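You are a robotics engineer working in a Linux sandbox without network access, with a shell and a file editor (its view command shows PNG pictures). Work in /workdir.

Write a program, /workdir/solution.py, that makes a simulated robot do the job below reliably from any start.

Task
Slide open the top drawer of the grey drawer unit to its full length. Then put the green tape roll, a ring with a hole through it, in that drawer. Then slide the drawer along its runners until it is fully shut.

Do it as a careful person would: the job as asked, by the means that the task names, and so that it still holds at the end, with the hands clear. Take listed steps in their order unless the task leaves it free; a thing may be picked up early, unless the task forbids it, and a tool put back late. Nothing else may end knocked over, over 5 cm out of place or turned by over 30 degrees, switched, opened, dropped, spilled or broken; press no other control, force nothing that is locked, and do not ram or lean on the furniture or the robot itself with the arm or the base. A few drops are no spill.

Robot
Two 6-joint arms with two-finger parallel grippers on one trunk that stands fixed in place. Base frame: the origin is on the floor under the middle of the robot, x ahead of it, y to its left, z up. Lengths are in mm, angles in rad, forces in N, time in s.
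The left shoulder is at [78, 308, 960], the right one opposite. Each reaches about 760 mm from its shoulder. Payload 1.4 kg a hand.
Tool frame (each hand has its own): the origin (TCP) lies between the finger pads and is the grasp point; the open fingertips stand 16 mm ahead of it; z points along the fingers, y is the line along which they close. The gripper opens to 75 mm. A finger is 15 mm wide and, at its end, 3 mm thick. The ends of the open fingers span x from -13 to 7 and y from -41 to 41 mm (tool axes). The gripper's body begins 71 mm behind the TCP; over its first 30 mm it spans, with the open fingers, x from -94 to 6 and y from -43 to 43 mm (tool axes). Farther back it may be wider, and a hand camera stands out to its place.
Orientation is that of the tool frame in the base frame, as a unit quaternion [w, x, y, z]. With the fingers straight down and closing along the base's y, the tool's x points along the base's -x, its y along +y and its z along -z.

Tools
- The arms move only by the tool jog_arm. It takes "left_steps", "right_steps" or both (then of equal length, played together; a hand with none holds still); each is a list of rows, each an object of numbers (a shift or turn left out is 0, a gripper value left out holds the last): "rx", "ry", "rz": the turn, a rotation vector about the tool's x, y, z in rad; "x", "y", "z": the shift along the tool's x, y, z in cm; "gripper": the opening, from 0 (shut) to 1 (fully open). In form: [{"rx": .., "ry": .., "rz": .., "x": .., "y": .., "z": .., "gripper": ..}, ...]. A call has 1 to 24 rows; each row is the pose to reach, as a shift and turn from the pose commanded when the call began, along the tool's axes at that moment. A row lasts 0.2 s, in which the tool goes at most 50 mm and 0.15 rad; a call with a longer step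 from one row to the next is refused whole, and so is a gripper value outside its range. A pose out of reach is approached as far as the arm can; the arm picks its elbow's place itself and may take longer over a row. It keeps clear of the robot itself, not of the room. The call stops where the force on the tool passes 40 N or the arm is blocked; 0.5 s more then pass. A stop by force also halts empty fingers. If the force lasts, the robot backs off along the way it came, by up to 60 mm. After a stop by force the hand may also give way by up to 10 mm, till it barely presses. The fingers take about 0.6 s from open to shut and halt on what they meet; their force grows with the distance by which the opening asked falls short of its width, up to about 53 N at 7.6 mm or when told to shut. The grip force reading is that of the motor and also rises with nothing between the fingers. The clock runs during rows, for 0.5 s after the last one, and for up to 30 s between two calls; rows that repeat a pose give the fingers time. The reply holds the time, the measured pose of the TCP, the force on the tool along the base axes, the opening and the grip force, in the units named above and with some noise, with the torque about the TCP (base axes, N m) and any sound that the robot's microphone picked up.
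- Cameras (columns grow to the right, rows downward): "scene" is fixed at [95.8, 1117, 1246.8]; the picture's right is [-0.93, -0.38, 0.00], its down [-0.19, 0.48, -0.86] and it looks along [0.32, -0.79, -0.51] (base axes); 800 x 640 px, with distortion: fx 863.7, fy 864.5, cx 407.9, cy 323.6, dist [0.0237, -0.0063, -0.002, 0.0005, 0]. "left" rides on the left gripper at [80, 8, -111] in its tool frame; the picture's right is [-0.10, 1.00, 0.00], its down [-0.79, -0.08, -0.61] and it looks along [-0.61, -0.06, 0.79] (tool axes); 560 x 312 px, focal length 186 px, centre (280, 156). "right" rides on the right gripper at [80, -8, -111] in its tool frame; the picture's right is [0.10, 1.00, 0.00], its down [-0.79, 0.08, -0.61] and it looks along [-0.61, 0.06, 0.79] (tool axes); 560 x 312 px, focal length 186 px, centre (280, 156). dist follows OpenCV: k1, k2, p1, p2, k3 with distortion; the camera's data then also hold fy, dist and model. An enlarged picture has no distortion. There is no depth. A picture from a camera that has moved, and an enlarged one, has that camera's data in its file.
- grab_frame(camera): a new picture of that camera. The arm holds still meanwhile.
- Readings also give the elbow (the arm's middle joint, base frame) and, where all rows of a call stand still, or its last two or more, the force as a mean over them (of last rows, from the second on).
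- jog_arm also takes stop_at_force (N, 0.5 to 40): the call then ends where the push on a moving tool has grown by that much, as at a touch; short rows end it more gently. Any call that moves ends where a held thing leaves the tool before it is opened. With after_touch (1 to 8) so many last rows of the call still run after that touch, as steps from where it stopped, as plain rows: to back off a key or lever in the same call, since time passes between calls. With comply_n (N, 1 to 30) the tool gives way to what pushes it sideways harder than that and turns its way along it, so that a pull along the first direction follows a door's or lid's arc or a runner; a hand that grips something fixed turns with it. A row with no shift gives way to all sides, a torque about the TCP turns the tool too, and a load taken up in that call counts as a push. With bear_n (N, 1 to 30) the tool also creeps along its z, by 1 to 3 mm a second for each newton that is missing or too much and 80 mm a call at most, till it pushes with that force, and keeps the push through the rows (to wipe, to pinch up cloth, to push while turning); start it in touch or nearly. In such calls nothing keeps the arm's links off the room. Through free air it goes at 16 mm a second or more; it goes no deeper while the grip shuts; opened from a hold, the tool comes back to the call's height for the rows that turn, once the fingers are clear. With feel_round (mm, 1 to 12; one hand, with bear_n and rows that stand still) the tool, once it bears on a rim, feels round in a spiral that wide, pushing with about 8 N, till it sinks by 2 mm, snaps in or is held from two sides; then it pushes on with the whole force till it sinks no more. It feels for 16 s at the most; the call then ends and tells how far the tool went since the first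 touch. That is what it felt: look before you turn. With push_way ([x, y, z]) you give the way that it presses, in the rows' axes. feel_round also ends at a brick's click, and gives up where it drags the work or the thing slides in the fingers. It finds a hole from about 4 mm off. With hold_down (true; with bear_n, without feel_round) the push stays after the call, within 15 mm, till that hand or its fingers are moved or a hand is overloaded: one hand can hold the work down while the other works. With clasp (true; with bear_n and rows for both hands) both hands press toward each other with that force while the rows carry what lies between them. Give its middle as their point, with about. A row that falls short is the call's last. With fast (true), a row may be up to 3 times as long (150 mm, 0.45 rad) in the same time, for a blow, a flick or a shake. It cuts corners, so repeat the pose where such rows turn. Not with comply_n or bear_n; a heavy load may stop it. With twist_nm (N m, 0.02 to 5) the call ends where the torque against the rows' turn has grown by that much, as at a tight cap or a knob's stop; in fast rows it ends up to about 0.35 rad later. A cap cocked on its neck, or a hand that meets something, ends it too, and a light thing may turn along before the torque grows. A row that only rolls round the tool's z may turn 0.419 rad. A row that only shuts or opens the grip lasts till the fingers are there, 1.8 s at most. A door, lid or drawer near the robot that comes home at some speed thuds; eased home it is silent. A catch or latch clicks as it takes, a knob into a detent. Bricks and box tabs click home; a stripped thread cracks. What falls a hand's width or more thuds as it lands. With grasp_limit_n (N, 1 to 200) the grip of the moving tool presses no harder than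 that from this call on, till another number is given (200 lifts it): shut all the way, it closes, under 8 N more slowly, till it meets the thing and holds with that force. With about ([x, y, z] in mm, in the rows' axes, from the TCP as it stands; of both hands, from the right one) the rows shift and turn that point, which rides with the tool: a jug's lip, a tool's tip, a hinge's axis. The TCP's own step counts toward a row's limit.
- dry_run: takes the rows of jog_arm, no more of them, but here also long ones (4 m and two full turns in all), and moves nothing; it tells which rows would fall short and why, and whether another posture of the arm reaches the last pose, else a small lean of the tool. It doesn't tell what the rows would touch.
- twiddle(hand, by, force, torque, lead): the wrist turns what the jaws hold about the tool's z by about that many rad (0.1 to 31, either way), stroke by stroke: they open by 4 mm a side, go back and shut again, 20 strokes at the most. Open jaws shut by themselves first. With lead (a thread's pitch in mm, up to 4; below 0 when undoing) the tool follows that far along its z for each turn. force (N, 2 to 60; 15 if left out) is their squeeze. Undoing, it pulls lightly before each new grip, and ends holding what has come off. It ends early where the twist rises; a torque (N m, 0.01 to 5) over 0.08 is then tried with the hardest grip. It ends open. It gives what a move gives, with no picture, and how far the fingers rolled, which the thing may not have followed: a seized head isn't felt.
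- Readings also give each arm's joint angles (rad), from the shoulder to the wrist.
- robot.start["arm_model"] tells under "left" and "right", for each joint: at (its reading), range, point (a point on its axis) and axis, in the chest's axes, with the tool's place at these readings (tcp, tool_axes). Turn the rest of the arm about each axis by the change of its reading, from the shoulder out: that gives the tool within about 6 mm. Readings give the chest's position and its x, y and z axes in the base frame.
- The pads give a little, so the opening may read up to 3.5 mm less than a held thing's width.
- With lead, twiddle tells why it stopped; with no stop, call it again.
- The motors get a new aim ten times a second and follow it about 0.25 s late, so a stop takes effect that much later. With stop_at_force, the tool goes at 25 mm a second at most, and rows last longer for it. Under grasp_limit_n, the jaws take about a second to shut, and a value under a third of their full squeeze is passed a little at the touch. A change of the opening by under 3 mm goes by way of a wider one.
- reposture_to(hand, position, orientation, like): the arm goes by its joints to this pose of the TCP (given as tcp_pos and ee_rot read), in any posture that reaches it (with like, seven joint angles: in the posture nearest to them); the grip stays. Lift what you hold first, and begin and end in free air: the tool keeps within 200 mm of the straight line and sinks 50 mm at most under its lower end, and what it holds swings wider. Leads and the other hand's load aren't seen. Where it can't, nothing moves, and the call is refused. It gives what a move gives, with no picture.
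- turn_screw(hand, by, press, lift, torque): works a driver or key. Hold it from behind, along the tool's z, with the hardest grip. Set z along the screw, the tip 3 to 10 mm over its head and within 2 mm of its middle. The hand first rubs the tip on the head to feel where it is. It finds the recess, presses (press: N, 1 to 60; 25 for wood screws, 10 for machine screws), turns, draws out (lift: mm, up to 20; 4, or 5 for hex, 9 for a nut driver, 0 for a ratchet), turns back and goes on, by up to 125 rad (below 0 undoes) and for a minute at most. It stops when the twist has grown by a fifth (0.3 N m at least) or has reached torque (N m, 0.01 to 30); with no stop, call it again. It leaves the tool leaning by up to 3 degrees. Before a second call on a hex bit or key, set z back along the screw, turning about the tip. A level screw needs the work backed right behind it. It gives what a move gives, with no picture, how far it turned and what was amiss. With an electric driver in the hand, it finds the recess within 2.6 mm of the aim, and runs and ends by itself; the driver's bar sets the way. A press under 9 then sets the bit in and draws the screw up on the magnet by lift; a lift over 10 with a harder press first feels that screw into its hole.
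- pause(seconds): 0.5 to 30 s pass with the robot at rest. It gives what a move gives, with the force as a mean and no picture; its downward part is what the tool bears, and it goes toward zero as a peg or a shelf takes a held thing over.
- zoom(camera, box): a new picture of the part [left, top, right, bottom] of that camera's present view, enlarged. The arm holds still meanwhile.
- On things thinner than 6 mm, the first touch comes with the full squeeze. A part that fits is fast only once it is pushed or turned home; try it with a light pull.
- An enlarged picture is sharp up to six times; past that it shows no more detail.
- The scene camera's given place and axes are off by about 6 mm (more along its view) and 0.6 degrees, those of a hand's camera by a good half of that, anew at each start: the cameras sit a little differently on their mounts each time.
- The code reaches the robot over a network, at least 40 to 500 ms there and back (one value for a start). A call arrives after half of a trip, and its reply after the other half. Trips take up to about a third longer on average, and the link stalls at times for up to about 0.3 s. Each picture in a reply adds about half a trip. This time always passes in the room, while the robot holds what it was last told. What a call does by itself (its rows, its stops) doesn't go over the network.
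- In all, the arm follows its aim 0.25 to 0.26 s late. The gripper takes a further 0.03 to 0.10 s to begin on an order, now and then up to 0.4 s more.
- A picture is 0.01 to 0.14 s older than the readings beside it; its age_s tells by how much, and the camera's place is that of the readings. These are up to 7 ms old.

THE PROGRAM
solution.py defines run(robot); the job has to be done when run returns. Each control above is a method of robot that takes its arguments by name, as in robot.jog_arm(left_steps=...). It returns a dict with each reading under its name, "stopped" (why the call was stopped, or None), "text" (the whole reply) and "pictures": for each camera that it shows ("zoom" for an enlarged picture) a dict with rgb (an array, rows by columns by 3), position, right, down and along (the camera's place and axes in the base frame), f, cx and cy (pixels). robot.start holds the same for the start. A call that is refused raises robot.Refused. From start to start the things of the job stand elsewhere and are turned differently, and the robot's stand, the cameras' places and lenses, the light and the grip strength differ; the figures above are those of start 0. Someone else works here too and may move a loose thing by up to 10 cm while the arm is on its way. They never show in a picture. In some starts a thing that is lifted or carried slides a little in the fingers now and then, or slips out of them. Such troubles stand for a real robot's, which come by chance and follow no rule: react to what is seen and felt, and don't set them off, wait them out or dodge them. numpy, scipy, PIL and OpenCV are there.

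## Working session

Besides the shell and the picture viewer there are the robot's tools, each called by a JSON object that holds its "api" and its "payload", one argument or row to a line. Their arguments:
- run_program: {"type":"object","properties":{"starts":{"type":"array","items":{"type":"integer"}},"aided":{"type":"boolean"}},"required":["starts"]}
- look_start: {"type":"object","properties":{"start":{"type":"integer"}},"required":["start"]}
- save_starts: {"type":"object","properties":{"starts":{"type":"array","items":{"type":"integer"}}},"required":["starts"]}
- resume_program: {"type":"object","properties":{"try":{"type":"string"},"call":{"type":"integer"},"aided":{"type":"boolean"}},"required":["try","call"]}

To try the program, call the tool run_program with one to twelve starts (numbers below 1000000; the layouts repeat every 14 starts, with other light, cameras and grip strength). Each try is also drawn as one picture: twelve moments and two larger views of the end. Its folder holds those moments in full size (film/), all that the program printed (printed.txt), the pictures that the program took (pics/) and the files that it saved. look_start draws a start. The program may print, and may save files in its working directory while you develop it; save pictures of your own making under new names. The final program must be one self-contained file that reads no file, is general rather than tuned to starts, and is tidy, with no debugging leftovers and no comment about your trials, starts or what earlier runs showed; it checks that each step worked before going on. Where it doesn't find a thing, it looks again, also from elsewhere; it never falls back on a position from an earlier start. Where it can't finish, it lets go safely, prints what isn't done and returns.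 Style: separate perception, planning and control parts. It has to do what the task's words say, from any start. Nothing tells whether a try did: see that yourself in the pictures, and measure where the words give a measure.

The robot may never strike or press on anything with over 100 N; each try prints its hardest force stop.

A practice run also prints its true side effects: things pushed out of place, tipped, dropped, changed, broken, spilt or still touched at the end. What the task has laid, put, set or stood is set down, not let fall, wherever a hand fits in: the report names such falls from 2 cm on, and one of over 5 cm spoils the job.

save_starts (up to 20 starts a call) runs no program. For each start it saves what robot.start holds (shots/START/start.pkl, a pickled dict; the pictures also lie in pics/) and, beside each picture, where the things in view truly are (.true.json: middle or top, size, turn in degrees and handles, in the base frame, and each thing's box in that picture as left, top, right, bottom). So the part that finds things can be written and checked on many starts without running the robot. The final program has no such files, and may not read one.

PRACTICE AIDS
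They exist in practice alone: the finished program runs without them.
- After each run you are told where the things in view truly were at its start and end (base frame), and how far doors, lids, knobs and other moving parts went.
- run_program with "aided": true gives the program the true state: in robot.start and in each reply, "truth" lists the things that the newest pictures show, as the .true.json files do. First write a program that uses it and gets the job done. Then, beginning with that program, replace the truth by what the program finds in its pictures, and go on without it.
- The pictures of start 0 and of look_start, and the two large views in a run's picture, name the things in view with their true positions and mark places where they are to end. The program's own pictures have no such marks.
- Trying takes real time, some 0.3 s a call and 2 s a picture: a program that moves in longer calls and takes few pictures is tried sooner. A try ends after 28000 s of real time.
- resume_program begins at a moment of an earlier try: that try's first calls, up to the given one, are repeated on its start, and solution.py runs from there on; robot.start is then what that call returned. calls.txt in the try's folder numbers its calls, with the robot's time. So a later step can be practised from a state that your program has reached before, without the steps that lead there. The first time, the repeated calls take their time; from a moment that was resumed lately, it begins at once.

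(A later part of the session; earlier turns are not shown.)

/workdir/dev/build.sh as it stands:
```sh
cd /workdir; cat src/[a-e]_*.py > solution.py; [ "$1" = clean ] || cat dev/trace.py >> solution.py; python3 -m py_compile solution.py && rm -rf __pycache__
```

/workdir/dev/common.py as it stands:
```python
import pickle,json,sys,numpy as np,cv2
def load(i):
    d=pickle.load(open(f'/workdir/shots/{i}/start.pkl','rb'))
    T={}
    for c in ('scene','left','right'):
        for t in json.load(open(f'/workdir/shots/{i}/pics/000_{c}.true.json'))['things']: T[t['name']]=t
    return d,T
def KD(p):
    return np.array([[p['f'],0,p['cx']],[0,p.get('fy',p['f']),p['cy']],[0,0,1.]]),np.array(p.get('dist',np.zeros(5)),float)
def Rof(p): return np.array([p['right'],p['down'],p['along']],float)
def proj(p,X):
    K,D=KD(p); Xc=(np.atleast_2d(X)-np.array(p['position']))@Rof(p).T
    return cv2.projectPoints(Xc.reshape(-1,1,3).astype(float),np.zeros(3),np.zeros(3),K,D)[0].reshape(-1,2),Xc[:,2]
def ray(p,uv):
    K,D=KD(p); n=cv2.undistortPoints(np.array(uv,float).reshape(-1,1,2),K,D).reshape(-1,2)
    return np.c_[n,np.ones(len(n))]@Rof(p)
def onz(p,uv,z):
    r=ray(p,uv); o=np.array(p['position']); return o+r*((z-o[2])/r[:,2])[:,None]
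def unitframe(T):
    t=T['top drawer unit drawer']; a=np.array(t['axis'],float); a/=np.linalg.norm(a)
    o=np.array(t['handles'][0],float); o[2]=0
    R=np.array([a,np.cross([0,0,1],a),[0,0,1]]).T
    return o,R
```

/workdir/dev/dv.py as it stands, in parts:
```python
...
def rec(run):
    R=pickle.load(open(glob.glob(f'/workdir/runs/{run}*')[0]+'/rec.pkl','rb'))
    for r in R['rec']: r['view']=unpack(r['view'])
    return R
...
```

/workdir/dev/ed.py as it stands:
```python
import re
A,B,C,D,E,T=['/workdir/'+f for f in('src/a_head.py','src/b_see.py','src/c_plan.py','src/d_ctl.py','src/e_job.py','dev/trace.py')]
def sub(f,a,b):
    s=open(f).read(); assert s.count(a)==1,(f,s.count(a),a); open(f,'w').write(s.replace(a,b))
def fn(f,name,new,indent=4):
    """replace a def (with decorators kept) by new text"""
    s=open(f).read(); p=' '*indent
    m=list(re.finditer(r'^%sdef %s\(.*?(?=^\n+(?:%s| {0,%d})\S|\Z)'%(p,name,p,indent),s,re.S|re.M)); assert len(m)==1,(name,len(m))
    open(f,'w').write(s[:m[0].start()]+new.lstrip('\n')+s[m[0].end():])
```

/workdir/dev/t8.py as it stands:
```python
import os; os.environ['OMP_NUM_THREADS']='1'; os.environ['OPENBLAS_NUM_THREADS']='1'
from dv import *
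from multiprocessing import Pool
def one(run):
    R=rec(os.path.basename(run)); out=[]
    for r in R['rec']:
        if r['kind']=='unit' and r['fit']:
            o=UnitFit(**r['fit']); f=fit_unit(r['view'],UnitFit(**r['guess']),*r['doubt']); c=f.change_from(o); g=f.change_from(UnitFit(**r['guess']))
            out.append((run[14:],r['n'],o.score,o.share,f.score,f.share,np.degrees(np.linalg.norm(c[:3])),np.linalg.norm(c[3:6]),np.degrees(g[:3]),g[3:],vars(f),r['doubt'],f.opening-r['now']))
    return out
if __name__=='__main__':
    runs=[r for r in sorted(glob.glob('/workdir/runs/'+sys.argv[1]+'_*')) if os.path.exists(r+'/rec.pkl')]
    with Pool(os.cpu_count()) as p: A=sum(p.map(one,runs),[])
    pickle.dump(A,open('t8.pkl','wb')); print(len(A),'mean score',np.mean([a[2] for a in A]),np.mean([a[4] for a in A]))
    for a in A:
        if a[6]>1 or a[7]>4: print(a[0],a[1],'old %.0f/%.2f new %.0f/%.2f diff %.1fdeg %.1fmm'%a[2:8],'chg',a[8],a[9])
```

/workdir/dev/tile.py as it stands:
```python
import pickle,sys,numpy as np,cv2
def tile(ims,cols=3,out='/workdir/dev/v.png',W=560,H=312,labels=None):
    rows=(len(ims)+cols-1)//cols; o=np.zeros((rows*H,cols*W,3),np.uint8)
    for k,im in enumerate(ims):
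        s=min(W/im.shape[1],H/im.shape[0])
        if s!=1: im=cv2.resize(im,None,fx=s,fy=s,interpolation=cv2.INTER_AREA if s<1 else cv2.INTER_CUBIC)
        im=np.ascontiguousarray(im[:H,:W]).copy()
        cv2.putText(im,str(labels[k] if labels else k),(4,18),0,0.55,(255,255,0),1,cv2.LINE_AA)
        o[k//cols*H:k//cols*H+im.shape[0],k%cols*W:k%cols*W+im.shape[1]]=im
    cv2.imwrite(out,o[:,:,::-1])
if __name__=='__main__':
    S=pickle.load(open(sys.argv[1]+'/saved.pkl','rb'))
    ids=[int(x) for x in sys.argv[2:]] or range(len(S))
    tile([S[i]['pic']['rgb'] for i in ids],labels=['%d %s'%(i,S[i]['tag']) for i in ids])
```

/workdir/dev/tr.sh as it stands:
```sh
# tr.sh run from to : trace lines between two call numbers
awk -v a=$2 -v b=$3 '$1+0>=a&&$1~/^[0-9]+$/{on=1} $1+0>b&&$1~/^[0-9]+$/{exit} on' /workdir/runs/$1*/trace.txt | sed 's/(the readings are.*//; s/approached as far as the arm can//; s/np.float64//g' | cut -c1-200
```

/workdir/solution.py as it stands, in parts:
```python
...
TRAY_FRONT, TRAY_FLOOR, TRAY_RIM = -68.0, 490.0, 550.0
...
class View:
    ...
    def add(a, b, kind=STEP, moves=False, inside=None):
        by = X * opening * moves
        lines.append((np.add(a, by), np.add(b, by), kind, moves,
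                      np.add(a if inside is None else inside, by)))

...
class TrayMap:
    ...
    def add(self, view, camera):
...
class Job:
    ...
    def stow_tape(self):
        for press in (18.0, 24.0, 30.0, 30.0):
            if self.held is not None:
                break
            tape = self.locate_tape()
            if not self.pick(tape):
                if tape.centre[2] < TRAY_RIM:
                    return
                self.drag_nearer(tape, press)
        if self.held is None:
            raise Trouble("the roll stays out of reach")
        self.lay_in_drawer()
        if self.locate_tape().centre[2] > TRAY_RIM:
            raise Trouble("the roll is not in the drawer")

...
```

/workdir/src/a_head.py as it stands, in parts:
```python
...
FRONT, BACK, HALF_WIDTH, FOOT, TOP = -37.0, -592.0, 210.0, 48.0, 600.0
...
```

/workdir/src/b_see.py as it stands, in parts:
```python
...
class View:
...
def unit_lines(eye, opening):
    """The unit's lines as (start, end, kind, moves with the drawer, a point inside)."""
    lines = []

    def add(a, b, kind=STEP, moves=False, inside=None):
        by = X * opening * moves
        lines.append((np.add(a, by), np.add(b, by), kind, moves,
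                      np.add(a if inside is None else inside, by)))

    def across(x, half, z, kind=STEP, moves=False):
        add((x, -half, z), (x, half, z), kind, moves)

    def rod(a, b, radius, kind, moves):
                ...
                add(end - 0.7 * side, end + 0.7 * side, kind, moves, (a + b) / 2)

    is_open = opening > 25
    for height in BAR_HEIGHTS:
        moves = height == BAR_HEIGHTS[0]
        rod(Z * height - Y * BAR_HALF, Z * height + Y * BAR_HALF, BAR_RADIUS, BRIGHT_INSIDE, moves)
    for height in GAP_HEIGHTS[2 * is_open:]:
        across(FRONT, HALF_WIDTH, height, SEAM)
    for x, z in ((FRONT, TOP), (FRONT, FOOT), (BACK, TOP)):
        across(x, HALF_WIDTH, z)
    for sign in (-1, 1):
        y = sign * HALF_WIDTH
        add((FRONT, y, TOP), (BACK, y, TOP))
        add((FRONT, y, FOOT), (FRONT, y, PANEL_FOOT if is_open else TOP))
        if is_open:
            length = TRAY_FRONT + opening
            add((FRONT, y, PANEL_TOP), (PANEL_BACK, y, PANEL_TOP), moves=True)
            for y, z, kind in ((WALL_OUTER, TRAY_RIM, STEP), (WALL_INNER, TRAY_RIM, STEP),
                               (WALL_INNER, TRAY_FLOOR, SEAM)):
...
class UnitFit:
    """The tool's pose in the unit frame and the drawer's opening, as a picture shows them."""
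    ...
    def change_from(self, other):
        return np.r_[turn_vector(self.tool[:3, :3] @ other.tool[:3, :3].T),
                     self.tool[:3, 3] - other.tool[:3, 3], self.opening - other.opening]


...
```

```bash
cd /workdir/dev; cat dv.py | head -60; cat t3.py; python3 t3.py 2>&1 | tail -30
```

```text
import sys,time,glob,json,pickle
src=''.join(open(f).read() for f in sorted(glob.glob('/workdir/src/[a-e]_*.py')))
exec(compile(src,'src','exec'))
from tile import tile
from common import load
np.set_printoptions(precision=1,suppress=True,linewidth=170)
def unitframe(T):
    t=T['top drawer unit drawer']; a=normed(t['axis'])
    o=np.array(t['handles'][0],float)-a*t['now']; o[2]=0
    return pose(np.array([a,np.cross(Z,a),Z]).T,o)
def toolof(d,s):
    q=d[s+'_ee_rot']; return pose(Rotation.from_quat([*q[1:],q[0]]).as_matrix(),d[s+'_tcp_pos'])
def draw(v,fit,mask=True):
    im=np.clip(255*(v.rgb/255.)**0.7,0,255).astype(np.uint8)
    if mask: cv2.drawContours(im,cv2.findContours(v.hidden,0,1)[0],-1,(0,0,255),1)
    if fit is None: return im
    for p in line_pieces(v,fit.tool@v.mount,fit.opening):
        cv2.circle(im,tuple((p[3:5]*16).round().astype(int)),16,[(255,0,0),(255,255,0),(255,0,255)][int(p[8])],-1,cv2.LINE_AA,4)
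    return im
def err(v,fit,U):
    T=U@fit.tool; return np.r_[np.degrees(turn_vector(T[:3,:3]@v.tool[:3,:3].T)),T[:3,3]-v.tool[:3,3]]
def unpack(d):
    v=View.__new__(View); vars(v).update({k:x for k,x in d.items() if k not in('png','hid')})
    v.rgb=cv2.imdecode(d['png'],1); v.hidden=cv2.imdecode(d['hid'],0); v.shade=np.log(v.rgb.astype(np.float32).mean(axis=2)+10); v.colours=np.log(cv2.GaussianBlur(v.rgb.astype(np.float32),(0,0),0.8)+10); return v
def rec(run):
    R=pickle.load(open(glob.glob(f'/workdir/runs/{run}*')[0]+'/rec.pkl','rb'))
    for r in R['rec']: r['view']=unpack(r['view'])
    return R
def big(v,s=2,g=0.6): return cv2.resize(np.clip(255*(v.rgb/255.)**g,0,255).astype(np.uint8),None,fx=s,fy=s,interpolation=cv2.INTER_CUBIC)
def dots(im,px,col,s=2,r=1.2):
    for p in np.reshape(px,(-1,2)):
        if abs(p).max()<5000: cv2.circle(im,tuple((((p+.5)*s-.5)*16).round().astype(int)),int(16*r),col,-1,cv2.LINE_AA,4)
    return im
def draw2(v,fit,s=2):
    im=big(v,s)
    for p in line_pieces(v,fit.tool@v.mount,fit.opening): dots(im,p[3:5],[(255,0,0),(255,255,0),(255,0,255)][int(p[8])],s)
    return im
from dv import *
ln=lambda p:None if p is None else int(round(np.degrees(np.arccos(min(1,-p[2,2])))))
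for i in [int(x) for x in sys.argv[1:]] or (0,2,3,7,9):
    d,T=load(i); U=unitframe(T); sv=Survey(); sv.unit=U; full=sv.full_opening()
    print(i,'yaw',round(np.degrees(azimuth_of(U[:,0]))),'full',round(full))
    Ps={s:Planner(s,ArmModel(d['arm_model'][s],np.array(d['chest position'])),sv) for s in('left','right')}
    side=None
    for sense in (1,-1):
        for k in range(6):
            t=time.time()
            o=[(h.worth+800*(s==side),s,h) for s in Ps for h in Ps[s].holds(sense,sv.in_unit(s,toolof(d,s)))]
            if not o: print('   none'); break
            _,side,h=max(o,key=lambda e:e[0]); x=sv.opening if h.start is None else h.start; room=h.room(sense,x)
            print('   ',sense,'at %.0f'%sv.opening,side,h.origin[:3,3],ln(h.origin),h.low,h.high,h.start,'%.1fs'%(time.time()-t))
            new=sv.opening+sense*(room-(20 if sense>0 else 5)); sv.opening=np.clip(new,0,full)
            if new>full+20 or new<0: break
    -1 at 455 left [   0. -172.  536.] 11 100.0 255.0 255.0 1.5s
    -1 at 305 left [-52.5  60.  546. ] 0 90.0 425.0 None 1.6s
    -1 at 95 left [  0.   0. 516.] 20 -25.0 295.0 None 1.6s
2 yaw -135 full 413
    1 at 0 left [  0.   0. 516.] 20 -25.0 245.0 None 1.1s
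    1 at 225 left [-52.5  60.  546. ] 0 90.0 375.0 None 1.1s
    1 at 355 left [   0. -172.  536.] 11 100.0 205.0 100.0 1.2s
    -1 at 413 left [   0. -172.  536.] 11 100.0 205.0 205.0 1.2s
    -1 at 313 left [-52.5  60.  546. ] 0 90.0 375.0 None 1.2s
    -1 at 95 left [  0.   0. 516.] 20 -25.0 245.0 None 1.3s
3 yaw -135 full 434
    1 at 0 left [  0.   0. 516.] 20 -25.0 255.0 None 1.5s
    1 at 235 left [-52.5 120.  546. ] 0 95.0 435.0 None 1.5s
    1 at 415 left [  0. 172. 536.] 0 110.0 440.0 235.0 1.4s
    -1 at 434 left [  0. 172. 536.] 11 70.0 410.0 330.0 1.4s
    -1 at 179 left [  0.   0. 516.] 20 -25.0 255.0 None 1.5s
7 yaw 180 full 433
    1 at 0 right [  0.   0. 516.] 30 -15.0 155.0 None 1.5s
    1 at 135 right [-52.5  60.  546. ] 0 90.0 335.0 None 1.3s
    1 at 315 right [  0. 172. 536.] 0 85.0 330.0 120.0 1.3s
    -1 at 433 right [  0. 172. 536.] 0 85.0 330.0 330.0 1.6s
    -1 at 193 right [-52.5  60.  546. ] 0 90.0 335.0 None 1.5s
    -1 at 95 right [  0.   0. 516.] 35 -25.0 135.0 None 1.4s
9 yaw 180 full 455
    1 at 0 right [  0.   0. 516.] 35 -10.0 190.0 None 1.3s
    1 at 170 right [-52.5 120.  546. ] 0 90.0 385.0 None 1.3s
    1 at 365 right [  0. 172. 536.] 0 85.0 380.0 155.0 1.2s
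    -1 at 455 right [  0. 172. 536.] 0 85.0 380.0 350.0 1.2s
    -1 at 195 right [  0.   0. 516.] 25 15.0 230.0 None 1.3s
    -1 at 20 right [  0.   0. 516.] 25 -25.0 90.0 None 1.2s
```

```bash
cd /workdir/dev; python3 - <<'E'
from ed import *
sub(B,"""    for x, z in ((FRONT, TOP), (FRONT, FOOT), (BACK, TOP)):
        across(x, HALF_WIDTH, z)
""","""    for x, z in ((FRONT, TOP), (FRONT, TOP), (FRONT, FOOT), (BACK, TOP)):
        across(x, HALF_WIDTH, z)
""")
sub(B,'''"""The unit's lines as (start, end, kind, moves with the drawer, a point inside)."""''','''"""The unit's lines as (start, end, kind, moves with the drawer, a point inside).

    The top's front edge counts twice, so that the fainter edge just under it is not taken for it.
    """''')
E
nproc; time python3 t8.py '01[3-8]' | cut -c1-200
```

```text
2
489 mean score 90.59185717482289 100.9689966637806
013_start0 6 old 102/0.74 new 109/0.71 diff 0.9deg 15.9mm chg [4.6 2.4 4.2] [ 9.  -3.4  3.2  0. ]
013_start0 113 old 76/0.74 new 88/0.74 diff 0.4deg 5.2mm chg [ 3.1 -2.5  0.3] [14.6  3.4 -9.7  4.5]
013_start0 128 old 99/0.68 new 109/0.72 diff 0.3deg 9.9mm chg [-0.9  1.6 -0.2] [ -8.4 -10.1   6.    0.4]
013_start2 10 old 97/0.66 new 109/0.67 diff 1.3deg 5.4mm chg [-0.5 -0.   0.1] [0.4 2.6 1.9 0. ]
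013_start2 113 old 78/0.79 new 90/0.81 diff 0.6deg 5.9mm chg [-1.6 -1.3 -2.1] [ 2.2 -7.8  4.7  0. ]
013_start6 9 old 110/0.71 new 121/0.69 diff 1.5deg 6.6mm chg [-0.4 -0.1 -0.2] [ 2.1  3.2  1.5 -0. ]
013_start7 108 old 74/0.74 new 76/0.70 diff 0.6deg 11.0mm chg [0.3 0.9 0.7] [-1.8  0.8 -1.2  0. ]
014_start2 10 old 96/0.66 new 107/0.65 diff 1.3deg 5.6mm chg [-0.6 -0.1  0.1] [1. 3. 2. 0.]
014_start2 22 old 86/0.72 new 102/0.74 diff 0.6deg 4.9mm chg [-0.2  0.7 -0.2] [ -4.8   8.6  -6.8 -12.9]
014_start2 45 old 82/0.81 new 84/0.80 diff 0.5deg 5.1mm chg [1.  0.4 1.5] [ 5.8  5.4 -3.6 -1.7]
014_start2 147 old 72/0.68 new 73/0.69 diff 1.5deg 7.2mm chg [1.8 1.2 0.9] [-7.9 -8.1 -0.8 -0. ]
014_start7 9 old 93/0.64 new 106/0.64 diff 1.3deg 6.7mm chg [ 0.1 -0.2  0.2] [ 0.1 -2.3  0.3 -0. ]
015_start1 9 old 105/0.67 new 117/0.70 diff 1.2deg 5.7mm chg [-0.2  0.   0. ] [ 1.2  1.9  1.5 -0. ]
015_start13 9 old 105/0.67 new 117/0.70 diff 1.2deg 5.7mm chg [-0.2  0.   0. ] [ 1.2  1.9  1.5 -0. ]
015_start5 9 old 113/0.71 new 126/0.72 diff 1.1deg 5.0mm chg [-0.6  0.1  0. ] [ 2.1  2.1  2.4 -0. ]
015_start5 26 old 79/0.75 new 80/0.76 diff 0.7deg 5.7mm chg [-0.6 -0.1 -0.2] [2.9 1.  0.4 2.2]
015_start8 9 old 98/0.68 new 107/0.67 diff 0.9deg 4.5mm chg [-0.4  0.1 -0. ] [ 1.2  2.7  1.6 -0. ]
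016_start16 9 old 108/0.70 new 117/0.68 diff 1.3deg 5.5mm chg [-0.4 -0.  -0.2] [ 1.3  2.8  1.8 -0. ]
016_start16 22 old 82/0.69 new 95/0.70 diff 1.2deg 4.2mm chg [-0.9  0.6  0.4] [-3.8 10.2 -4.8 -9.9]
016_start17 6 old 101/0.71 new 110/0.69 diff 1.4deg 18.6mm chg [4.  1.2 2. ] [ 3.8 -7.6  1.3  0. ]
016_start17 20 old 82/0.74 new 90/0.73 diff 1.0deg 3.0mm chg [0.1 0.1 0.7] [ 1.6 -8.  -6.3 -0.5]
016_start17 40 old 86/0.78 new 87/0.74 diff 2.0deg 12.3mm chg [ 0.4 -1.4 -0.2] [-0.3 -2.4  5.9  0. ]
016_start17 103 old 78/0.70 new 95/0.72 diff 0.7deg 4.1mm chg [-1.2  1.8  1. ] [  0.3  -0.4 -12.1   5.4]
016_start18 9 old 93/0.63 new 105/0.65 diff 1.3deg 4.5mm chg [-0.4 -0.  -0.2] [1.  1.4 1.2 0. ]
016_start18 67 old 44/0.65 new 48/0.76 diff 1.5deg 27.6mm chg [-3.7  0.4  0.1] [-4.6 -5.9  7.1  0. ]
016_start18 76 old 20/0.59 new 21/0.79 diff 0.3deg 46.3mm chg [-0.6  0.8  0.3] [ -3.  -32.1   6.2   0. ]
016_start18 88 old 30/0.72 new 37/0.83 diff 0.7deg 47.2mm chg [-0.4  0.3 -0.4] [ -4.2 -30.8   2.6   0. ]
016_start18 105 old 51/0.56 new 50/0.65 diff 1.6deg 31.4mm chg [ 0.6  0.1 -0.3] [ -8.9 -20.8   2.7   0. ]
016_start18 135 old 69/0.67 new 71/0.66 diff 1.2deg 4.3mm chg [1.1 0.5 0. ] [ 1.7  2.  -4.8 -1.4]
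016_start23 34 old 80/0.78 new 86/0.78 diff 0.8deg 6.3mm chg [-0.2 -0.5 -0.2] [ 3.3 -3.5  7.8  0. ]
016_start23 63 old 51/0.77 new 66/0.80 diff 0.9deg 5.4mm chg [-0.6 -0.3  0.7] [-0.8  6.2 -7.2  0. ]
017_start32 63 old 109/0.60 new 135/0.72 diff 0.8deg 15.3mm chg [ 3.2 -2.6 -0.3] [-0.8  9.2 -5.6  3.6]
017_start33 9 old 104/0.67 new 117/0.67 diff 1.5deg 6.5mm chg [-0.7  0.1 -0. ] [ 2.7  3.6  2.3 -0. ]
017_start33 25 old 86/0.70 new 92/0.71 diff 1.1deg 2.3mm chg [-0.   0.1 -0. ] [3.9 0.  1.1 3.5]
017_start33 39 old 73/0.72 new 81/0.72 diff 0.5deg 4.1mm chg [ 3.  -0.5 -0.1] [  3.7 -14.1   4.9   0. ]
017_start33 121 old 73/0.69 new 88/0.70 diff 0.7deg 13.8mm chg [-1.1  0.8  1.1] [-1.  14.4  2.5 11.5]
017_start34 9 old 96/0.65 new 105/0.63 diff 1.3deg 5.8mm chg [-0.6  0.  -0.1] [ 2.3  3.5  2.2 -0. ]
017_start35 60 old 75/0.82 new 97/0.82 diff 2.8deg 15.1mm chg [-0.2 -1.4  1.6] [-1.9 -8.4  3.3  0. ]
017_start38 24 old 78/0.71 new 82/0.70 diff 1.3deg 4.9mm chg [-0.9  0.  -0.2] [-1.6 -0.5  2.8 -0.5]
017_start39 9 old 101/0.68 new 113/0.68 diff 1.1deg 5.3mm chg [-0.5  0.  -0.3] [ 1.3  2.   0.8 -0. ]
017_start39 92 old 84/0.74 new 84/0.76 diff 0.0deg 12.0mm chg [ 0.1 -1.6  1.3] [10.3 20.7 35.   0. ]
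017_start40 23 old 82/0.64 new 100/0.64 diff 1.0deg 5.9mm chg [ 0.7 -0.4 -0.3] [ 3.  -2.2  1.4  0.9]
017_start40 62 old 69/0.74 new 85/0.78 diff 0.8deg 6.9mm chg [ 2.  -1.  -2.3] [ 6.   5.4 11.5  0. ]
017_start40 76 old 56/0.75 new 70/0.77 diff 1.4deg 13.2mm chg [0.  0.8 0.3] [-7.7 -2.6  1.5  0. ]
017_start41 9 old 115/0.74 new 127/0.76 diff 0.9deg 4.5mm chg [-0.1  0.  -0.2] [ 1.4  0.7  1.3 -0. ]
018_start42 6 old 102/0.71 new 105/0.68 diff 1.9deg 23.7mm chg [3.6 2.  4.8] [ 5.3 18.4  0.9 -0. ]
018_start42 98 old 79/0.82 new 85/0.78 diff 1.0deg 6.5mm chg [ 0.9 -0.5 -0.3] [1.4 5.2 2.9 0. ]
018_start42 120 old 74/0.71 new 81/0.71 diff 1.7deg 4.9mm chg [-1.3  0.2 -0.8] [-3.3  0.   3.  -3.8]
018_start44 24 old 85/0.72 new 94/0.70 diff 0.4deg 5.1mm chg [ 0.1 -0.  -0.3] [ 2.  -0.2 -0.8 -0.3]
018_start44 102 old 85/0.71 new 82/0.67 diff 0.7deg 4.2mm chg [-1.6  0.4  0.2] [2.3 1.7 2.2 3.6]
018_start45 38 old 69/0.70 new 79/0.71 diff 0.7deg 36.4mm chg [-2.1  1.8 -0.5] [-14.3  -1.7  10.8   0. ]
018_start48 9 old 105/0.68 new 115/0.67 diff 1.4deg 6.4mm chg [-0.4 -0.1 -0.2] [ 2.1  3.   1.4 -0. ]
018_start48 118 old 84/0.65 new 89/0.65 diff 0.8deg 4.7mm chg [ 1.6  2.9 -1.8] [-9.7 -8.  11.   0.2]
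018_start48 132 old 63/0.61 new 79/0.64 diff 0.8deg 12.6mm chg [-2.5 -0.7  0.4] [-5.1  8.1 -5.3  9.4]
018_start48 136 old 68/0.63 new 78/0.64 diff 0.7deg 4.5mm chg [-0.3  0.6  0.3] [-0.4  2.4  0.1  4.1]
018_start49 10 old 107/0.72 new 121/0.72 diff 0.9deg 4.8mm chg [ 0.3 -0.  -0. ] [ 0.4 -5.   0.7 -0. ]
018_start49 22 old 78/0.62 new 88/0.68 diff 2.1deg 5.2mm chg [ 1.3  0.2 -1.2] [-1.2 -3.5  5.7 -2.3]
018_start51 6 old 96/0.73 new 105/0.73 diff 0.7deg 5.1mm chg [ 0.2 -0.9  0.5] [ 0.2  4.8 -0.8 -0. ]
018_start51 9 old 103/0.72 new 115/0.74 diff 1.1deg 6.1mm chg [ 0.7  0.  -0.3] [ 2.5 -6.5  4.  -0. ]
real	3m50.773s
user	6m1.902s
sys	0m45.007s
```

```bash
cd /workdir/dev; cat > t10.py <<'E'
from dv import *
A=pickle.load(open('t8.pkl','rb'))
old={}
for run in sorted({a[0] for a in A}):
    R=pickle.load(open(f'/workdir/runs/{run}/rec.pkl','rb'))
    for r in R['rec']:
        if r['kind']=='unit' and r['fit']: old[run,r['n']]=r
rows=[]
for a in A:
    r=old[a[0],a[1]]; g=UnitFit(**r['guess']); o=UnitFit(**r['fit']); n=UnitFit(**a[10]); d=np.r_[[r['doubt'][0]]*3,[r['doubt'][1]]*3]
    if o.score<40: continue
    rows.append([np.linalg.norm(o.change_from(g)[:6]/d),np.linalg.norm(n.change_from(g)[:6]/d),r['doubt'][2],o.opening-r['now'],n.opening-r['now'],int(a[0][:3])])
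rows=np.array(rows)
for sel in (rows[:,5]>=16,rows[:,5]<16):
    R=rows[sel]; print(len(R),'chg old/new mean',R[:,0].mean().round(3),R[:,1].mean().round(3),'p95',np.percentile(R[:,:2],95,axis=0).round(2).tolist())
    R=R[R[:,2]>3]; print('  opening err rms',np.sqrt((R[:,3:5]**2).mean(0)).round(2).tolist(),'max',abs(R[:,3:5]).max(0))
E
python3 t10.py
```

```text
Traceback (most recent call last):
  File "/workdir/dev/t10.py", line 10, in <module>
    r=old[a[0],a[1]]; g=UnitFit(**r['guess']); o=UnitFit(**r['fit']); n=UnitFit(**a[10]); d=np.r_[[r['doubt'][0]]*3,[r['doubt'][1]]*3]
      ~~~^^^^^^^^^^^
KeyError: ('015_start1', 23)
```

```bash
cd /workdir/dev; python3 - <<'E'
import pickle
A=pickle.load(open('t8.pkl','rb'))
print([a[:2] for a in A if a[0]=='015_start1'])
R=pickle.load(open('/workdir/runs/015_start1/rec.pkl','rb')) if 0 else None
E
sed -i "s/    r=old\[a\[0\],a\[1\]\]; g=/    if a[0]=='015_start1': continue\n    r=old[a[0],a[1]]; g=/" t10.py; python3 t10.py
```

```text
[('015_start1', 6), ('015_start1', 9), ('015_start1', 23), ('015_start1', 27), ('015_start1', 45), ('015_start1', 53), ('015_start1', 73), ('015_start1', 76), ('015_start1', 81), ('015_start1', 96)]
312 chg old/new mean 1.324 1.314 p95 [2.45, 2.42]
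  opening err rms [13.52, 13.41] max [136.4 136.4]
133 chg old/new mean 1.314 1.301 p95 [2.69, 2.67]
  opening err rms [5.27, 5.47] max [23.1 23.1]
```

```bash
cd /workdir/dev; cat >> t10.py <<'E'
for a in A:
    if a[0]=='015_start1': continue
    r=old[a[0],a[1]]
    if r['doubt'][2]>3 and max(abs(a[12]),abs(r['fit']['opening']-r['now']))>9: print(a[0],a[1],'guess %.0f old %.0f new %.0f true %.0f'%(r['guess']['opening'],r['fit']['opening'],a[10]['opening'],r['now']),'score %.0f'%a[4])
E
python3 t10.py
```

```text
312 chg old/new mean 1.324 1.314 p95 [2.45, 2.42]
  opening err rms [13.52, 13.41] max [136.4 136.4]
133 chg old/new mean 1.314 1.301 p95 [2.69, 2.67]
  opening err rms [5.27, 5.47] max [23.1 23.1]
013_start11 32 guess 403 old 403 new 403 true 392 score 74
013_start2 132 guess 298 old 311 new 297 true 306 score 75
013_start6 20 guess 238 old 233 new 234 true 223 score 84
013_start7 45 guess 323 old 323 new 323 true 300 score 72
015_start5 26 guess 292 old 291 new 295 true 285 score 80
015_start5 39 guess 444 old 444 new 444 true 430 score 77
016_start16 118 guess 285 old 286 new 288 true 296 score 90
017_start28 103 guess 275 old 284 new 283 true 273 score 75
017_start28 107 guess 284 old 284 new 284 true 273 score 74
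017_start32 63 guess 455 old 477 new 459 true 455 score 135
017_start32 109 guess 276 old 293 new 296 true 278 score 80
017_start32 113 guess 293 old 296 new 296 true 278 score 79
017_start33 39 guess 438 old 438 new 438 true 427 score 81
017_start33 121 guess 262 old 285 new 273 true 271 score 88
017_start33 124 guess 285 old 285 new 285 true 271 score 86
017_start34 41 guess 445 old 445 new 445 true 308 score 80
017_start34 55 guess 455 old 455 new 455 true 351 score 76
017_start34 72 guess 455 old 455 new 455 true 404 score 75
017_start34 87 guess 455 old 455 new 455 true 434 score 73
017_start34 172 guess 336 old 335 new 335 true 345 score 89
017_start39 39 guess 439 old 439 new 439 true 428 score 93
018_start45 158 guess 215 old 219 new 220 true 209 score 83
018_start48 41 guess 432 old 432 new 432 true 422 score 89
018_start48 132 guess 214 old 235 new 224 true 238 score 79
018_start49 35 guess 337 old 337 new 337 true 327 score 86
```

```bash
cd /workdir; sh dev/tr.sh 017_start34 10 100 | cut -c1-170; cat runs/017_start34/printed.txt
```

```text
10 t22 l 3 [8.2 1.8 542.9] lag [-0.6 -2.2 -3.7] [0.1 0.5 0.1] F [2 -3 4] w 38.2 
11 t23 l 4 [-0.6 -0.7 516.7] lag [0.1 -1.5 -4.4] [0.2 0.4 -0. ] F [3 -1 3] w 38.2 
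12 t24 l 1 [-0.2 -0.5 516.6] lag [-0.3 -1.7 -4.3] [0. 0.3 0.1] F [2 -3 5] w 11.7 
>> slide 1 254.93
13 t29 l 23 [34.6 1.8 516.3] lag [19.9 -4. -4. ] [4.7 0.6 0.1] F [-5 1 0] w 11.7 
14 t34 l 21 [241.7 -0.3 515.3] lag [13. -1.9 -3. ] [2.7 0.4 0.1] F [-6 -2 3] w 11.7 
15 t35 l 3 [238.5 -0. 515.2] lag [2.1 -0.3 -2.3] [2.5 0.2 0.4] F [4 1 1] w 11.7 
16 t36 l 1 [240.9 -0.2 513.5] lag [-0.3 -0.1 -0.6] [0.6 -0.1 0.1] F [1 1 -3] w 37.8 
17 t37 l 4 [254.3 -1.8 558.3] lag [3.4 1.5 1.6] [0.4 -0.2 -0.3] F [-1 1 -3] w 37.8 
>> stroke 1
>> choose_hold 1
 HOLD left 90.0 455.0 [-52.5 120. 546. ] [-0.0, 0.0, -1.0] [0.0, -1.0, -0.0] None
>> take_hold
19 t41 l 7 [189.5 119.6 643.1] lag [-1.1 0.4 0.5] [0.1 0.1 0.1] F [0 3 -2] w 66.0 
20 FIT score 80 share 0.74 open 226.4 true 226.7 chg [-0.7 1.8 0.9] [-5.9 5.9 1.1 -15.6] yaw -134.2 mount [2.4 3.6 -1.3]
22 t44 l 2 [174. 120.2 605.3] lag [-1.2 0.2 -3.8] [0.2 -0.1 0.2] F [1 -5 3] w 66.0 
23 FIT score 81 share 0.68 open 224.3 true 226.7 chg [-0.3 -0.4 -0.4] [-2. 0. 1.2 -2.1] yaw -134.5 mount [2.4 3.6 -1.3]
24 t46 l 3 [171.9 121.7 574.3] lag [-1.4 -1.4 -4.1] [-0.2 -0.3 -0.1] F [0 -4 3] w 66.0 
25 t48 l 4 [172.3 119.9 546.3] lag [-1.9 -1.3 -4.4] [-0.2 -0.3 -0. ] F [0 -4 4] w 66.0 
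26 t49 l 1 [172. 121.9 544.8] lag [-1.6 -3.3 -2.9] [-0.1 0.5 -0. ] F [1 -1 1] w 29.8 
>> slide 1 230.74
27 t54 l 18 [336.8 121.8 547.2] lag [6.7 -3.2 -5.3] [-0.9 0.1 0.1] F [-5 -4 5] w 29.8 
28 t55 l 5 [348.6 122. 547.2] lag [7. -3.4 -5.3] [-0.9 0. 0.1] F [-6 -4 4] w 29.8 
29 t57 l 5 [360.3 121.6 547.8] lag [7.2 -3. -5.9] [-0.9 0. 0.1] F [-5 -4 5] w 29.8 
30 t58 l 5 [373. 121.5 548. ] lag [6.5 -3. -6.1] [-1. -0.2 0.1] F [-6 -5 4] w 29.8 
31 t60 l 5 [385. 121.6 548.2] lag [6.5 -3. -6.3] [-1. -0.2 0.1] F [-5 -1 3] w 29.8 
32 t62 l 5 [392.5 121.5 548.1] lag [10.3 -2.9 -6.2] [-0.9 -0.7 0.2] F [-9 -8 8] w 30.0 
33 t63 l 3 [391.1 122.1 548.7] lag [0.2 -0.4 -1.5] [-0.9 -0.7 0.2] F [0 6 -2] w 30.0 
34 t64 l 1 [391. 119.1 546.5] lag [0.3 2.6 0.7] [-0.2 -0.4 -0. ] F [0 -1 2] w 65.7 
35 t65 l 4 [390.7 119.7 592.6] lag [0.7 2. 4.6] [-0.3 -0.3 -0. ] F [2 4 -4] w 65.7 
>> stroke 1
>> choose_hold 1
 HOLD left 85.0 430.0 [0. 172. 536.] [-0.0, 0.0, -1.0] [1.0, -0.0, -0.0] 235.0
>> take_hold
37 t71 l 16 [268.3 128.8 592.6] lag [-34.5 43.4 -2.6] [8.6 -7. -3.9] F [4 -3 4] w 51.2 
38 t74 l 10 [274.5 128.1 592.5] lag [-7.3 0.9 -0.8] [0.5 -2.2 -1. ] F [0 4 -1] w 52.0 
!! take_hold the left arm did not reach its goal
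!! stroke the left arm did not reach its goal
>> stroke 1
>> choose_hold 1
 HOLD left 100.0 185.0 [0. -172. 536.] [0.2, -0.0, -0.98] [0.98, -0.0, 0.2] 120.0
>> take_hold
40 t79 l 15 [107.1 -168. 588.8] lag [0.9 -3.7 0.1] [-0.2 0.3 -0.1] F [0 2 2] w 52.0 
41 FIT score 72 share 0.75 open 444.7 true 308.3 chg [2.5 -1. -0. ] [17.9 8.1 5.6 0. ] yaw -134.6 mount [2.4 3.6 -1.3]
42 t81 l 3 [116.6 -173.2 563.9] lag [-1.3 -2.6 -0.3] [-0.3 -0. -0.2] F [1 -1 4] w 52.0 
43 t82 l 4 [118.5 -173.6 537.9] lag [0.3 -1. -2.2] [-0.2 -0.1 -0.2] F [0 0 2] w 52.0 
44 t84 l 1 [118.3 -172.4 537.7] lag [0.5 -2.2 -2. ] [-0.2 0. -0.2] F [0 1 4] w 11.7 
>> slide 1 65.0
45 t85 l 5 [124.8 -172.4 537.7] lag [6. -2.1 -2. ] [-0. 0.2 -0.1] F [-5 1 1] w 11.7 
46 t87 l 5 [133.2 -172.2 537.7] lag [9.6 -2.4 -2. ] [-0. 0.6 -0.1] F [-6 0 2] w 11.7 
47 t88 l 5 [141.7 -171.6 537.5] lag [13.1 -2.9 -1.8] [-0.1 1. -0.1] F [-6 -1 4] w 11.7 
48 t90 l 5 [151.2 -171.5 537.6] lag [15.5 -3.1 -1.9] [-0.2 1.5 -0.1] F [-7 0 5] w 11.7 
49 t92 l 5 [163.9 -171.4 537.9] lag [14.9 -3.1 -2.2] [-0.2 1.6 -0.1] F [-6 -1 5] w 11.7 
50 t93 l 3 [161.7 -172. 538.7] lag [2. -1.2 -1.2] [0.1 0.9 0.2] F [3 0 2] w 11.7 
51 t94 l 1 [161.8 -171.7 538.6] lag [2. -1.5 -1.1] [0.1 1. 0.1] F [1 0 -1] w 52.0 
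52 t96 l 4 [155.7 -173.9 584.9] lag [-1.9 0.6 1.6] [0.3 -0. 0.2] F [0 0 -4] w 52.0 
>> stroke 1
>> choose_hold 1
 HOLD left 100.0 205.0 [0. -172. 536.] [0.2, -0.0, -0.98] [0.98, -0.0, 0.2] 135.0
>> take_hold
54 t98 l 2 [126.9 -169.9 590.5] lag [-4.8 -1.4 1. ] [0.1 -0.4 0.2] F [1 0 -2] w 52.0 
55 FIT score 67 share 0.72 open 455.0 true 350.7 chg [0.1 0.2 0. ] [-0.9 0.6 -1. 0. ] yaw -135.5 mount [2.4 3.6 -1.3]
56 t100 l 3 [124.2 -171.3 566.2] lag [0.5 -2.2 -1.8] [-0.2 0.1 0.2] F [1 0 3] w 52.0 
57 t101 l 1 [126.4 -172.4 562.6] lag [3.6 -1.7 -1. ] [-0.4 0.4 0. ] F [2 0 4] w 52.0 
58 t102 l 1 [130.3 -172.4 563.4] lag [2.4 -1.4 -1. ] [-0.2 0.1 0.1] F [-1 -1 2] w 52.0 
59 t103 l 4 [136.7 -172.9 536.5] lag [0.7 -0.5 -1.5] [-0.1 -0. -0. ] F [0 -2 2] w 52.0 
60 t104 l 1 [135.4 -172. 535.9] lag [1.9 -1.4 -0.9] [-0.4 0.2 -0.1] F [1 1 3] w 11.7 
>> slide 1 70.0
61 t106 l 5 [139.6 -171.2 535.5] lag [9.8 -2.2 -0.5] [-0.2 0.6 -0.1] F [-6 0 2] w 11.7 
62 t108 l 5 [148.3 -170.7 536. ] lag [13.1 -2.7 -1. ] [-0.1 1.2 -0.1] F [-6 -2 2] w 11.7 
63 t109 l 5 [157.7 -170.8 535.8] lag [15.7 -2.6 -0.8] [-0.2 1.7 0. ] F [-5 -2 5] w 11.7 
64 t111 l 5 [170.8 -169.9 536.1] lag [14.6 -3.4 -1.1] [-0.2 1.7 0. ] F [-5 -3 6] w 11.7 
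65 t112 l 5 [183.9 -169.5 536.3] lag [13.5 -3.9 -1.3] [-0.2 1.7 -0.1] F [-6 -4 7] w 11.7 
66 t114 l 4 [191.3 -169.3 536.3] lag [14.1 -4.1 -1.3] [-0.3 1.6 -0.1] F [-7 0 7] w 11.7 
67 t115 l 3 [189.6 -170. 536.6] lag [1.6 -1. -0.7] [-0.1 0.9 0.2] F [2 0 3] w 11.7 
68 t116 l 1 [189.7 -169.8 536.5] lag [1.5 -1.2 -0.6] [-0.1 1. 0.2] F [0 0 1] w 52.0 
69 t118 l 4 [182.4 -170.6 583.2] lag [-1.1 -0.5 1.7] [-0.1 -0.1 0.2] F [1 1 -5] w 52.0 
>> stroke 1
>> choose_hold 1
 HOLD left 100.0 200.0 [0. -172. 536.] [0.2, -0.0, -0.98] [0.98, -0.0, 0.2] 130.0
>> take_hold
71 t123 l 10 [118.2 -170.8 593.7] lag [0.8 -3. -4.2] [-0.5 0.1 0.1] F [0 1 1] w 52.0 
72 FIT score 66 share 0.69 open 455.0 true 404.3 chg [0.1 0.1 0.1] [0.3 0.5 -0.3 0. ] yaw -135.8 mount [2.4 3.6 -1.3]
73 t124 l 3 [123.7 -172.3 562.4] lag [1.5 -2.7 -3.2] [-0.5 0.2 0.1] F [1 -1 4] w 52.0 
74 t126 l 4 [131.4 -174.3 535.6] lag [0.1 -0.3 -2.8] [-0.4 -0.1 0.1] F [0 -1 3] w 52.0 
75 t127 l 1 [129.8 -172. 535.2] lag [1.7 -2.6 -2.4] [-0.5 0.1 0.2] F [-1 1 3] w 12.0 
>> slide 1 70.0
76 t129 l 5 [133.8 -171.1 534.5] lag [9.7 -3.6 -1.7] [-0.4 0.5 0.1] F [-6 1 2] w 11.9 
77 t130 l 5 [143.3 -170.6 534.7] lag [12.3 -4.1 -1.9] [-0.4 1. -0. ] F [-6 0 5] w 11.9 
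78 t132 l 5 [153.3 -170.3 534.7] lag [14.2 -4.4 -1.9] [-0.3 1.4 -0. ] F [-7 -1 4] w 11.9 
79 t133 l 5 [161.6 -170. 534.7] lag [17.9 -4.7 -1.9] [-0.5 1.8 0.1] F [-9 -2 7] w 11.9 
80 t135 l 5 [163. -169.6 534.7] lag [28. -5.1 -1.9] [-0.3 3.8 0. ] F [-12 -7 13] w 11.9 
81 t136 l 4 [163.7 -169.6 534.6] lag [36.1 -5.1 -1.8] [-0.3 5.2 -0.1] F [-13 -8 16] w 11.9 
82 t138 l 6 [160.6 -170.2 535.1] lag [3.4 -1.8 -2.8] [-0.1 1. 0.2] F [1 -1 6] w 11.9 
83 t140 l 1 [160.6 -170. 535.3] lag [3.4 -2. -3. ] [-0.1 1. 0.1] F [0 1 -1] w 51.9 
84 t141 l 4 [155.6 -171.3 578.4] lag [-1.6 -0.7 2.9] [0.1 -0. 0.3] F [1 1 -5] w 51.9 
>> stroke 1
>> choose_hold 1
 HOLD left 100.0 200.0 [0. -172. 536.] [0.2, -0.0, -0.98] [0.98, -0.0, 0.2] 130.0
>> take_hold
86 t144 l 2 [122.1 -172. 591. ] lag [-4.5 -0.7 1.8] [-0.2 -0.4 0.3] F [1 0 -2] w 51.9 
87 FIT score 63 share 0.68 open 455.0 true 434.5 chg [-0. 0. 0.1] [1.4 -0.3 -0.2 0. ] yaw -136.0 mount [2.4 3.6 -1.3]
88 t146 l 3 [119.9 -171.4 566.9] lag [-0. -1.3 -1.7] [-0.3 0. 0.3] F [0 1 3] w 51.9 
89 t147 l 1 [122.8 -171.7 562.7] lag [1.5 -1.6 -0.9] [-0.6 0.3 0.2] F [0 0 1] w 51.9 
90 t148 l 4 [130.8 -173.4 538.2] lag [0.7 -0.2 -3.1] [-0.3 0. 0.2] F [0 -1 3] w 51.9 
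91 t150 l 1 [129.6 -171.7 537.7] lag [2. -1.9 -2.6] [-0.4 -0. 0.1] F [0 0 2] w 11.6 
>> slide 1 70.0
92 t151 l 5 [130.2 -170.9 537.4] lag [13.4 -2.7 -2.3] [-0.1 1. 0.1] F [-6 -1 3] w 11.6 
93 t153 l 5 [131.3 -171.1 537.3] lag [24.2 -2.5 -2.2] [-0.2 3. 0.1] F [-10 -4 7] w 11.6 
94 t154 l 5 [132.6 -170.8 537.3] lag [33.7 -2.8 -2.2] [-0.2 4.9 0.1] F [-10 -7 11] w 11.6 
95 t156 l 5 [133.3 -170.7 536.9] lag [43.3 -2.9 -1.8] [-0. 6.6 0.1] F [-15 -10 17] w 11.7 
96 t157 l 4 [133.9 -170.6 536.8] lag [50.2 -3. -1.7] [0.2 8.1 0.1] F [-14 -12 17] w 11.7 
97 t159 l 4 [134.5 -170.4 536.7] lag [57.9 -3.2 -1.6] [0.2 9.4 0.1] F [-15 -13 20] w 11.7 
98 t161 l 10 [127.7 -170.6 536.3] lag [7.1 -2.2 -1.9] [-0. 1.7 0.2] F [1 -2 7] w 11.6 
99 t163 l 1 [127.6 -170.6 536.8] lag [7.3 -2.2 -2.4] [0.1 1.6 0.2] F [1 0 0] w 51.9 
100 t164 l 4 [127. -171.8 580.8] lag [-2.1 -0.9 2.6] [0.3 -0.2 -0.1] F [0 1 -3] w 51.9 
>> look_into_drawer 0.55
Done: find the drawer unit
  the left arm did not reach its goal
  the drawer's front is against the robot's column, about 432 of 455 mm out
Done: open the top drawer fully
  the roll is not where it was seen
Done: put the green tape roll in the drawer
Done: shut the drawer
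```

```bash
cd /workdir/dev; python3 - <<'E'
from ed import *
sub(E,"""                if tape.centre[2] < TRAY_RIM:
                    return
""","""                if tape.centre[2] < TRAY_RIM:
                    print("  the roll lies in the drawer where the fingers do not fit round it; it stays there")
                    return
""")
E
cd ..; sh dev/build.sh clean; awk 'length>110{print FILENAME":"FNR": "length}' src/*.py; python3 -m pyflakes solution.py 2>&1 | head; python3 -m pycodestyle --max-line-length=120 solution.py 2>&1 | head
python3 - <<'E'
import ast,re
s=open('/workdir/solution.py').read(); t=ast.parse(s)
names=set()
for n in ast.walk(t):
    if isinstance(n,(ast.FunctionDef,ast.ClassDef)): names.add(n.name)
    if isinstance(n,ast.Name) and isinstance(n.ctx,ast.Store): names.add(n.id)
    if isinstance(n,ast.Attribute) and isinstance(n.ctx,ast.Store): names.add(n.attr)
print([n for n in names if len(re.findall(r'\b'+n+r'\b',s))<2])
E
```

```text
src/c_plan.py:176: 117
src/c_plan.py:199: 120
src/c_plan.py:213: 116
src/c_plan.py:216: 118
src/c_plan.py:236: 116
src/c_plan.py:310: 113
src/c_plan.py:313: 113
src/c_plan.py:315: 115
src/c_plan.py:321: 114
src/c_plan.py:330: 121
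src/c_plan.py:337: 112
src/e_job.py:249: 113
src/e_job.py:361: 112
python3.13: No module named pyflakes
python3.13: No module named pycodestyle
[]
```

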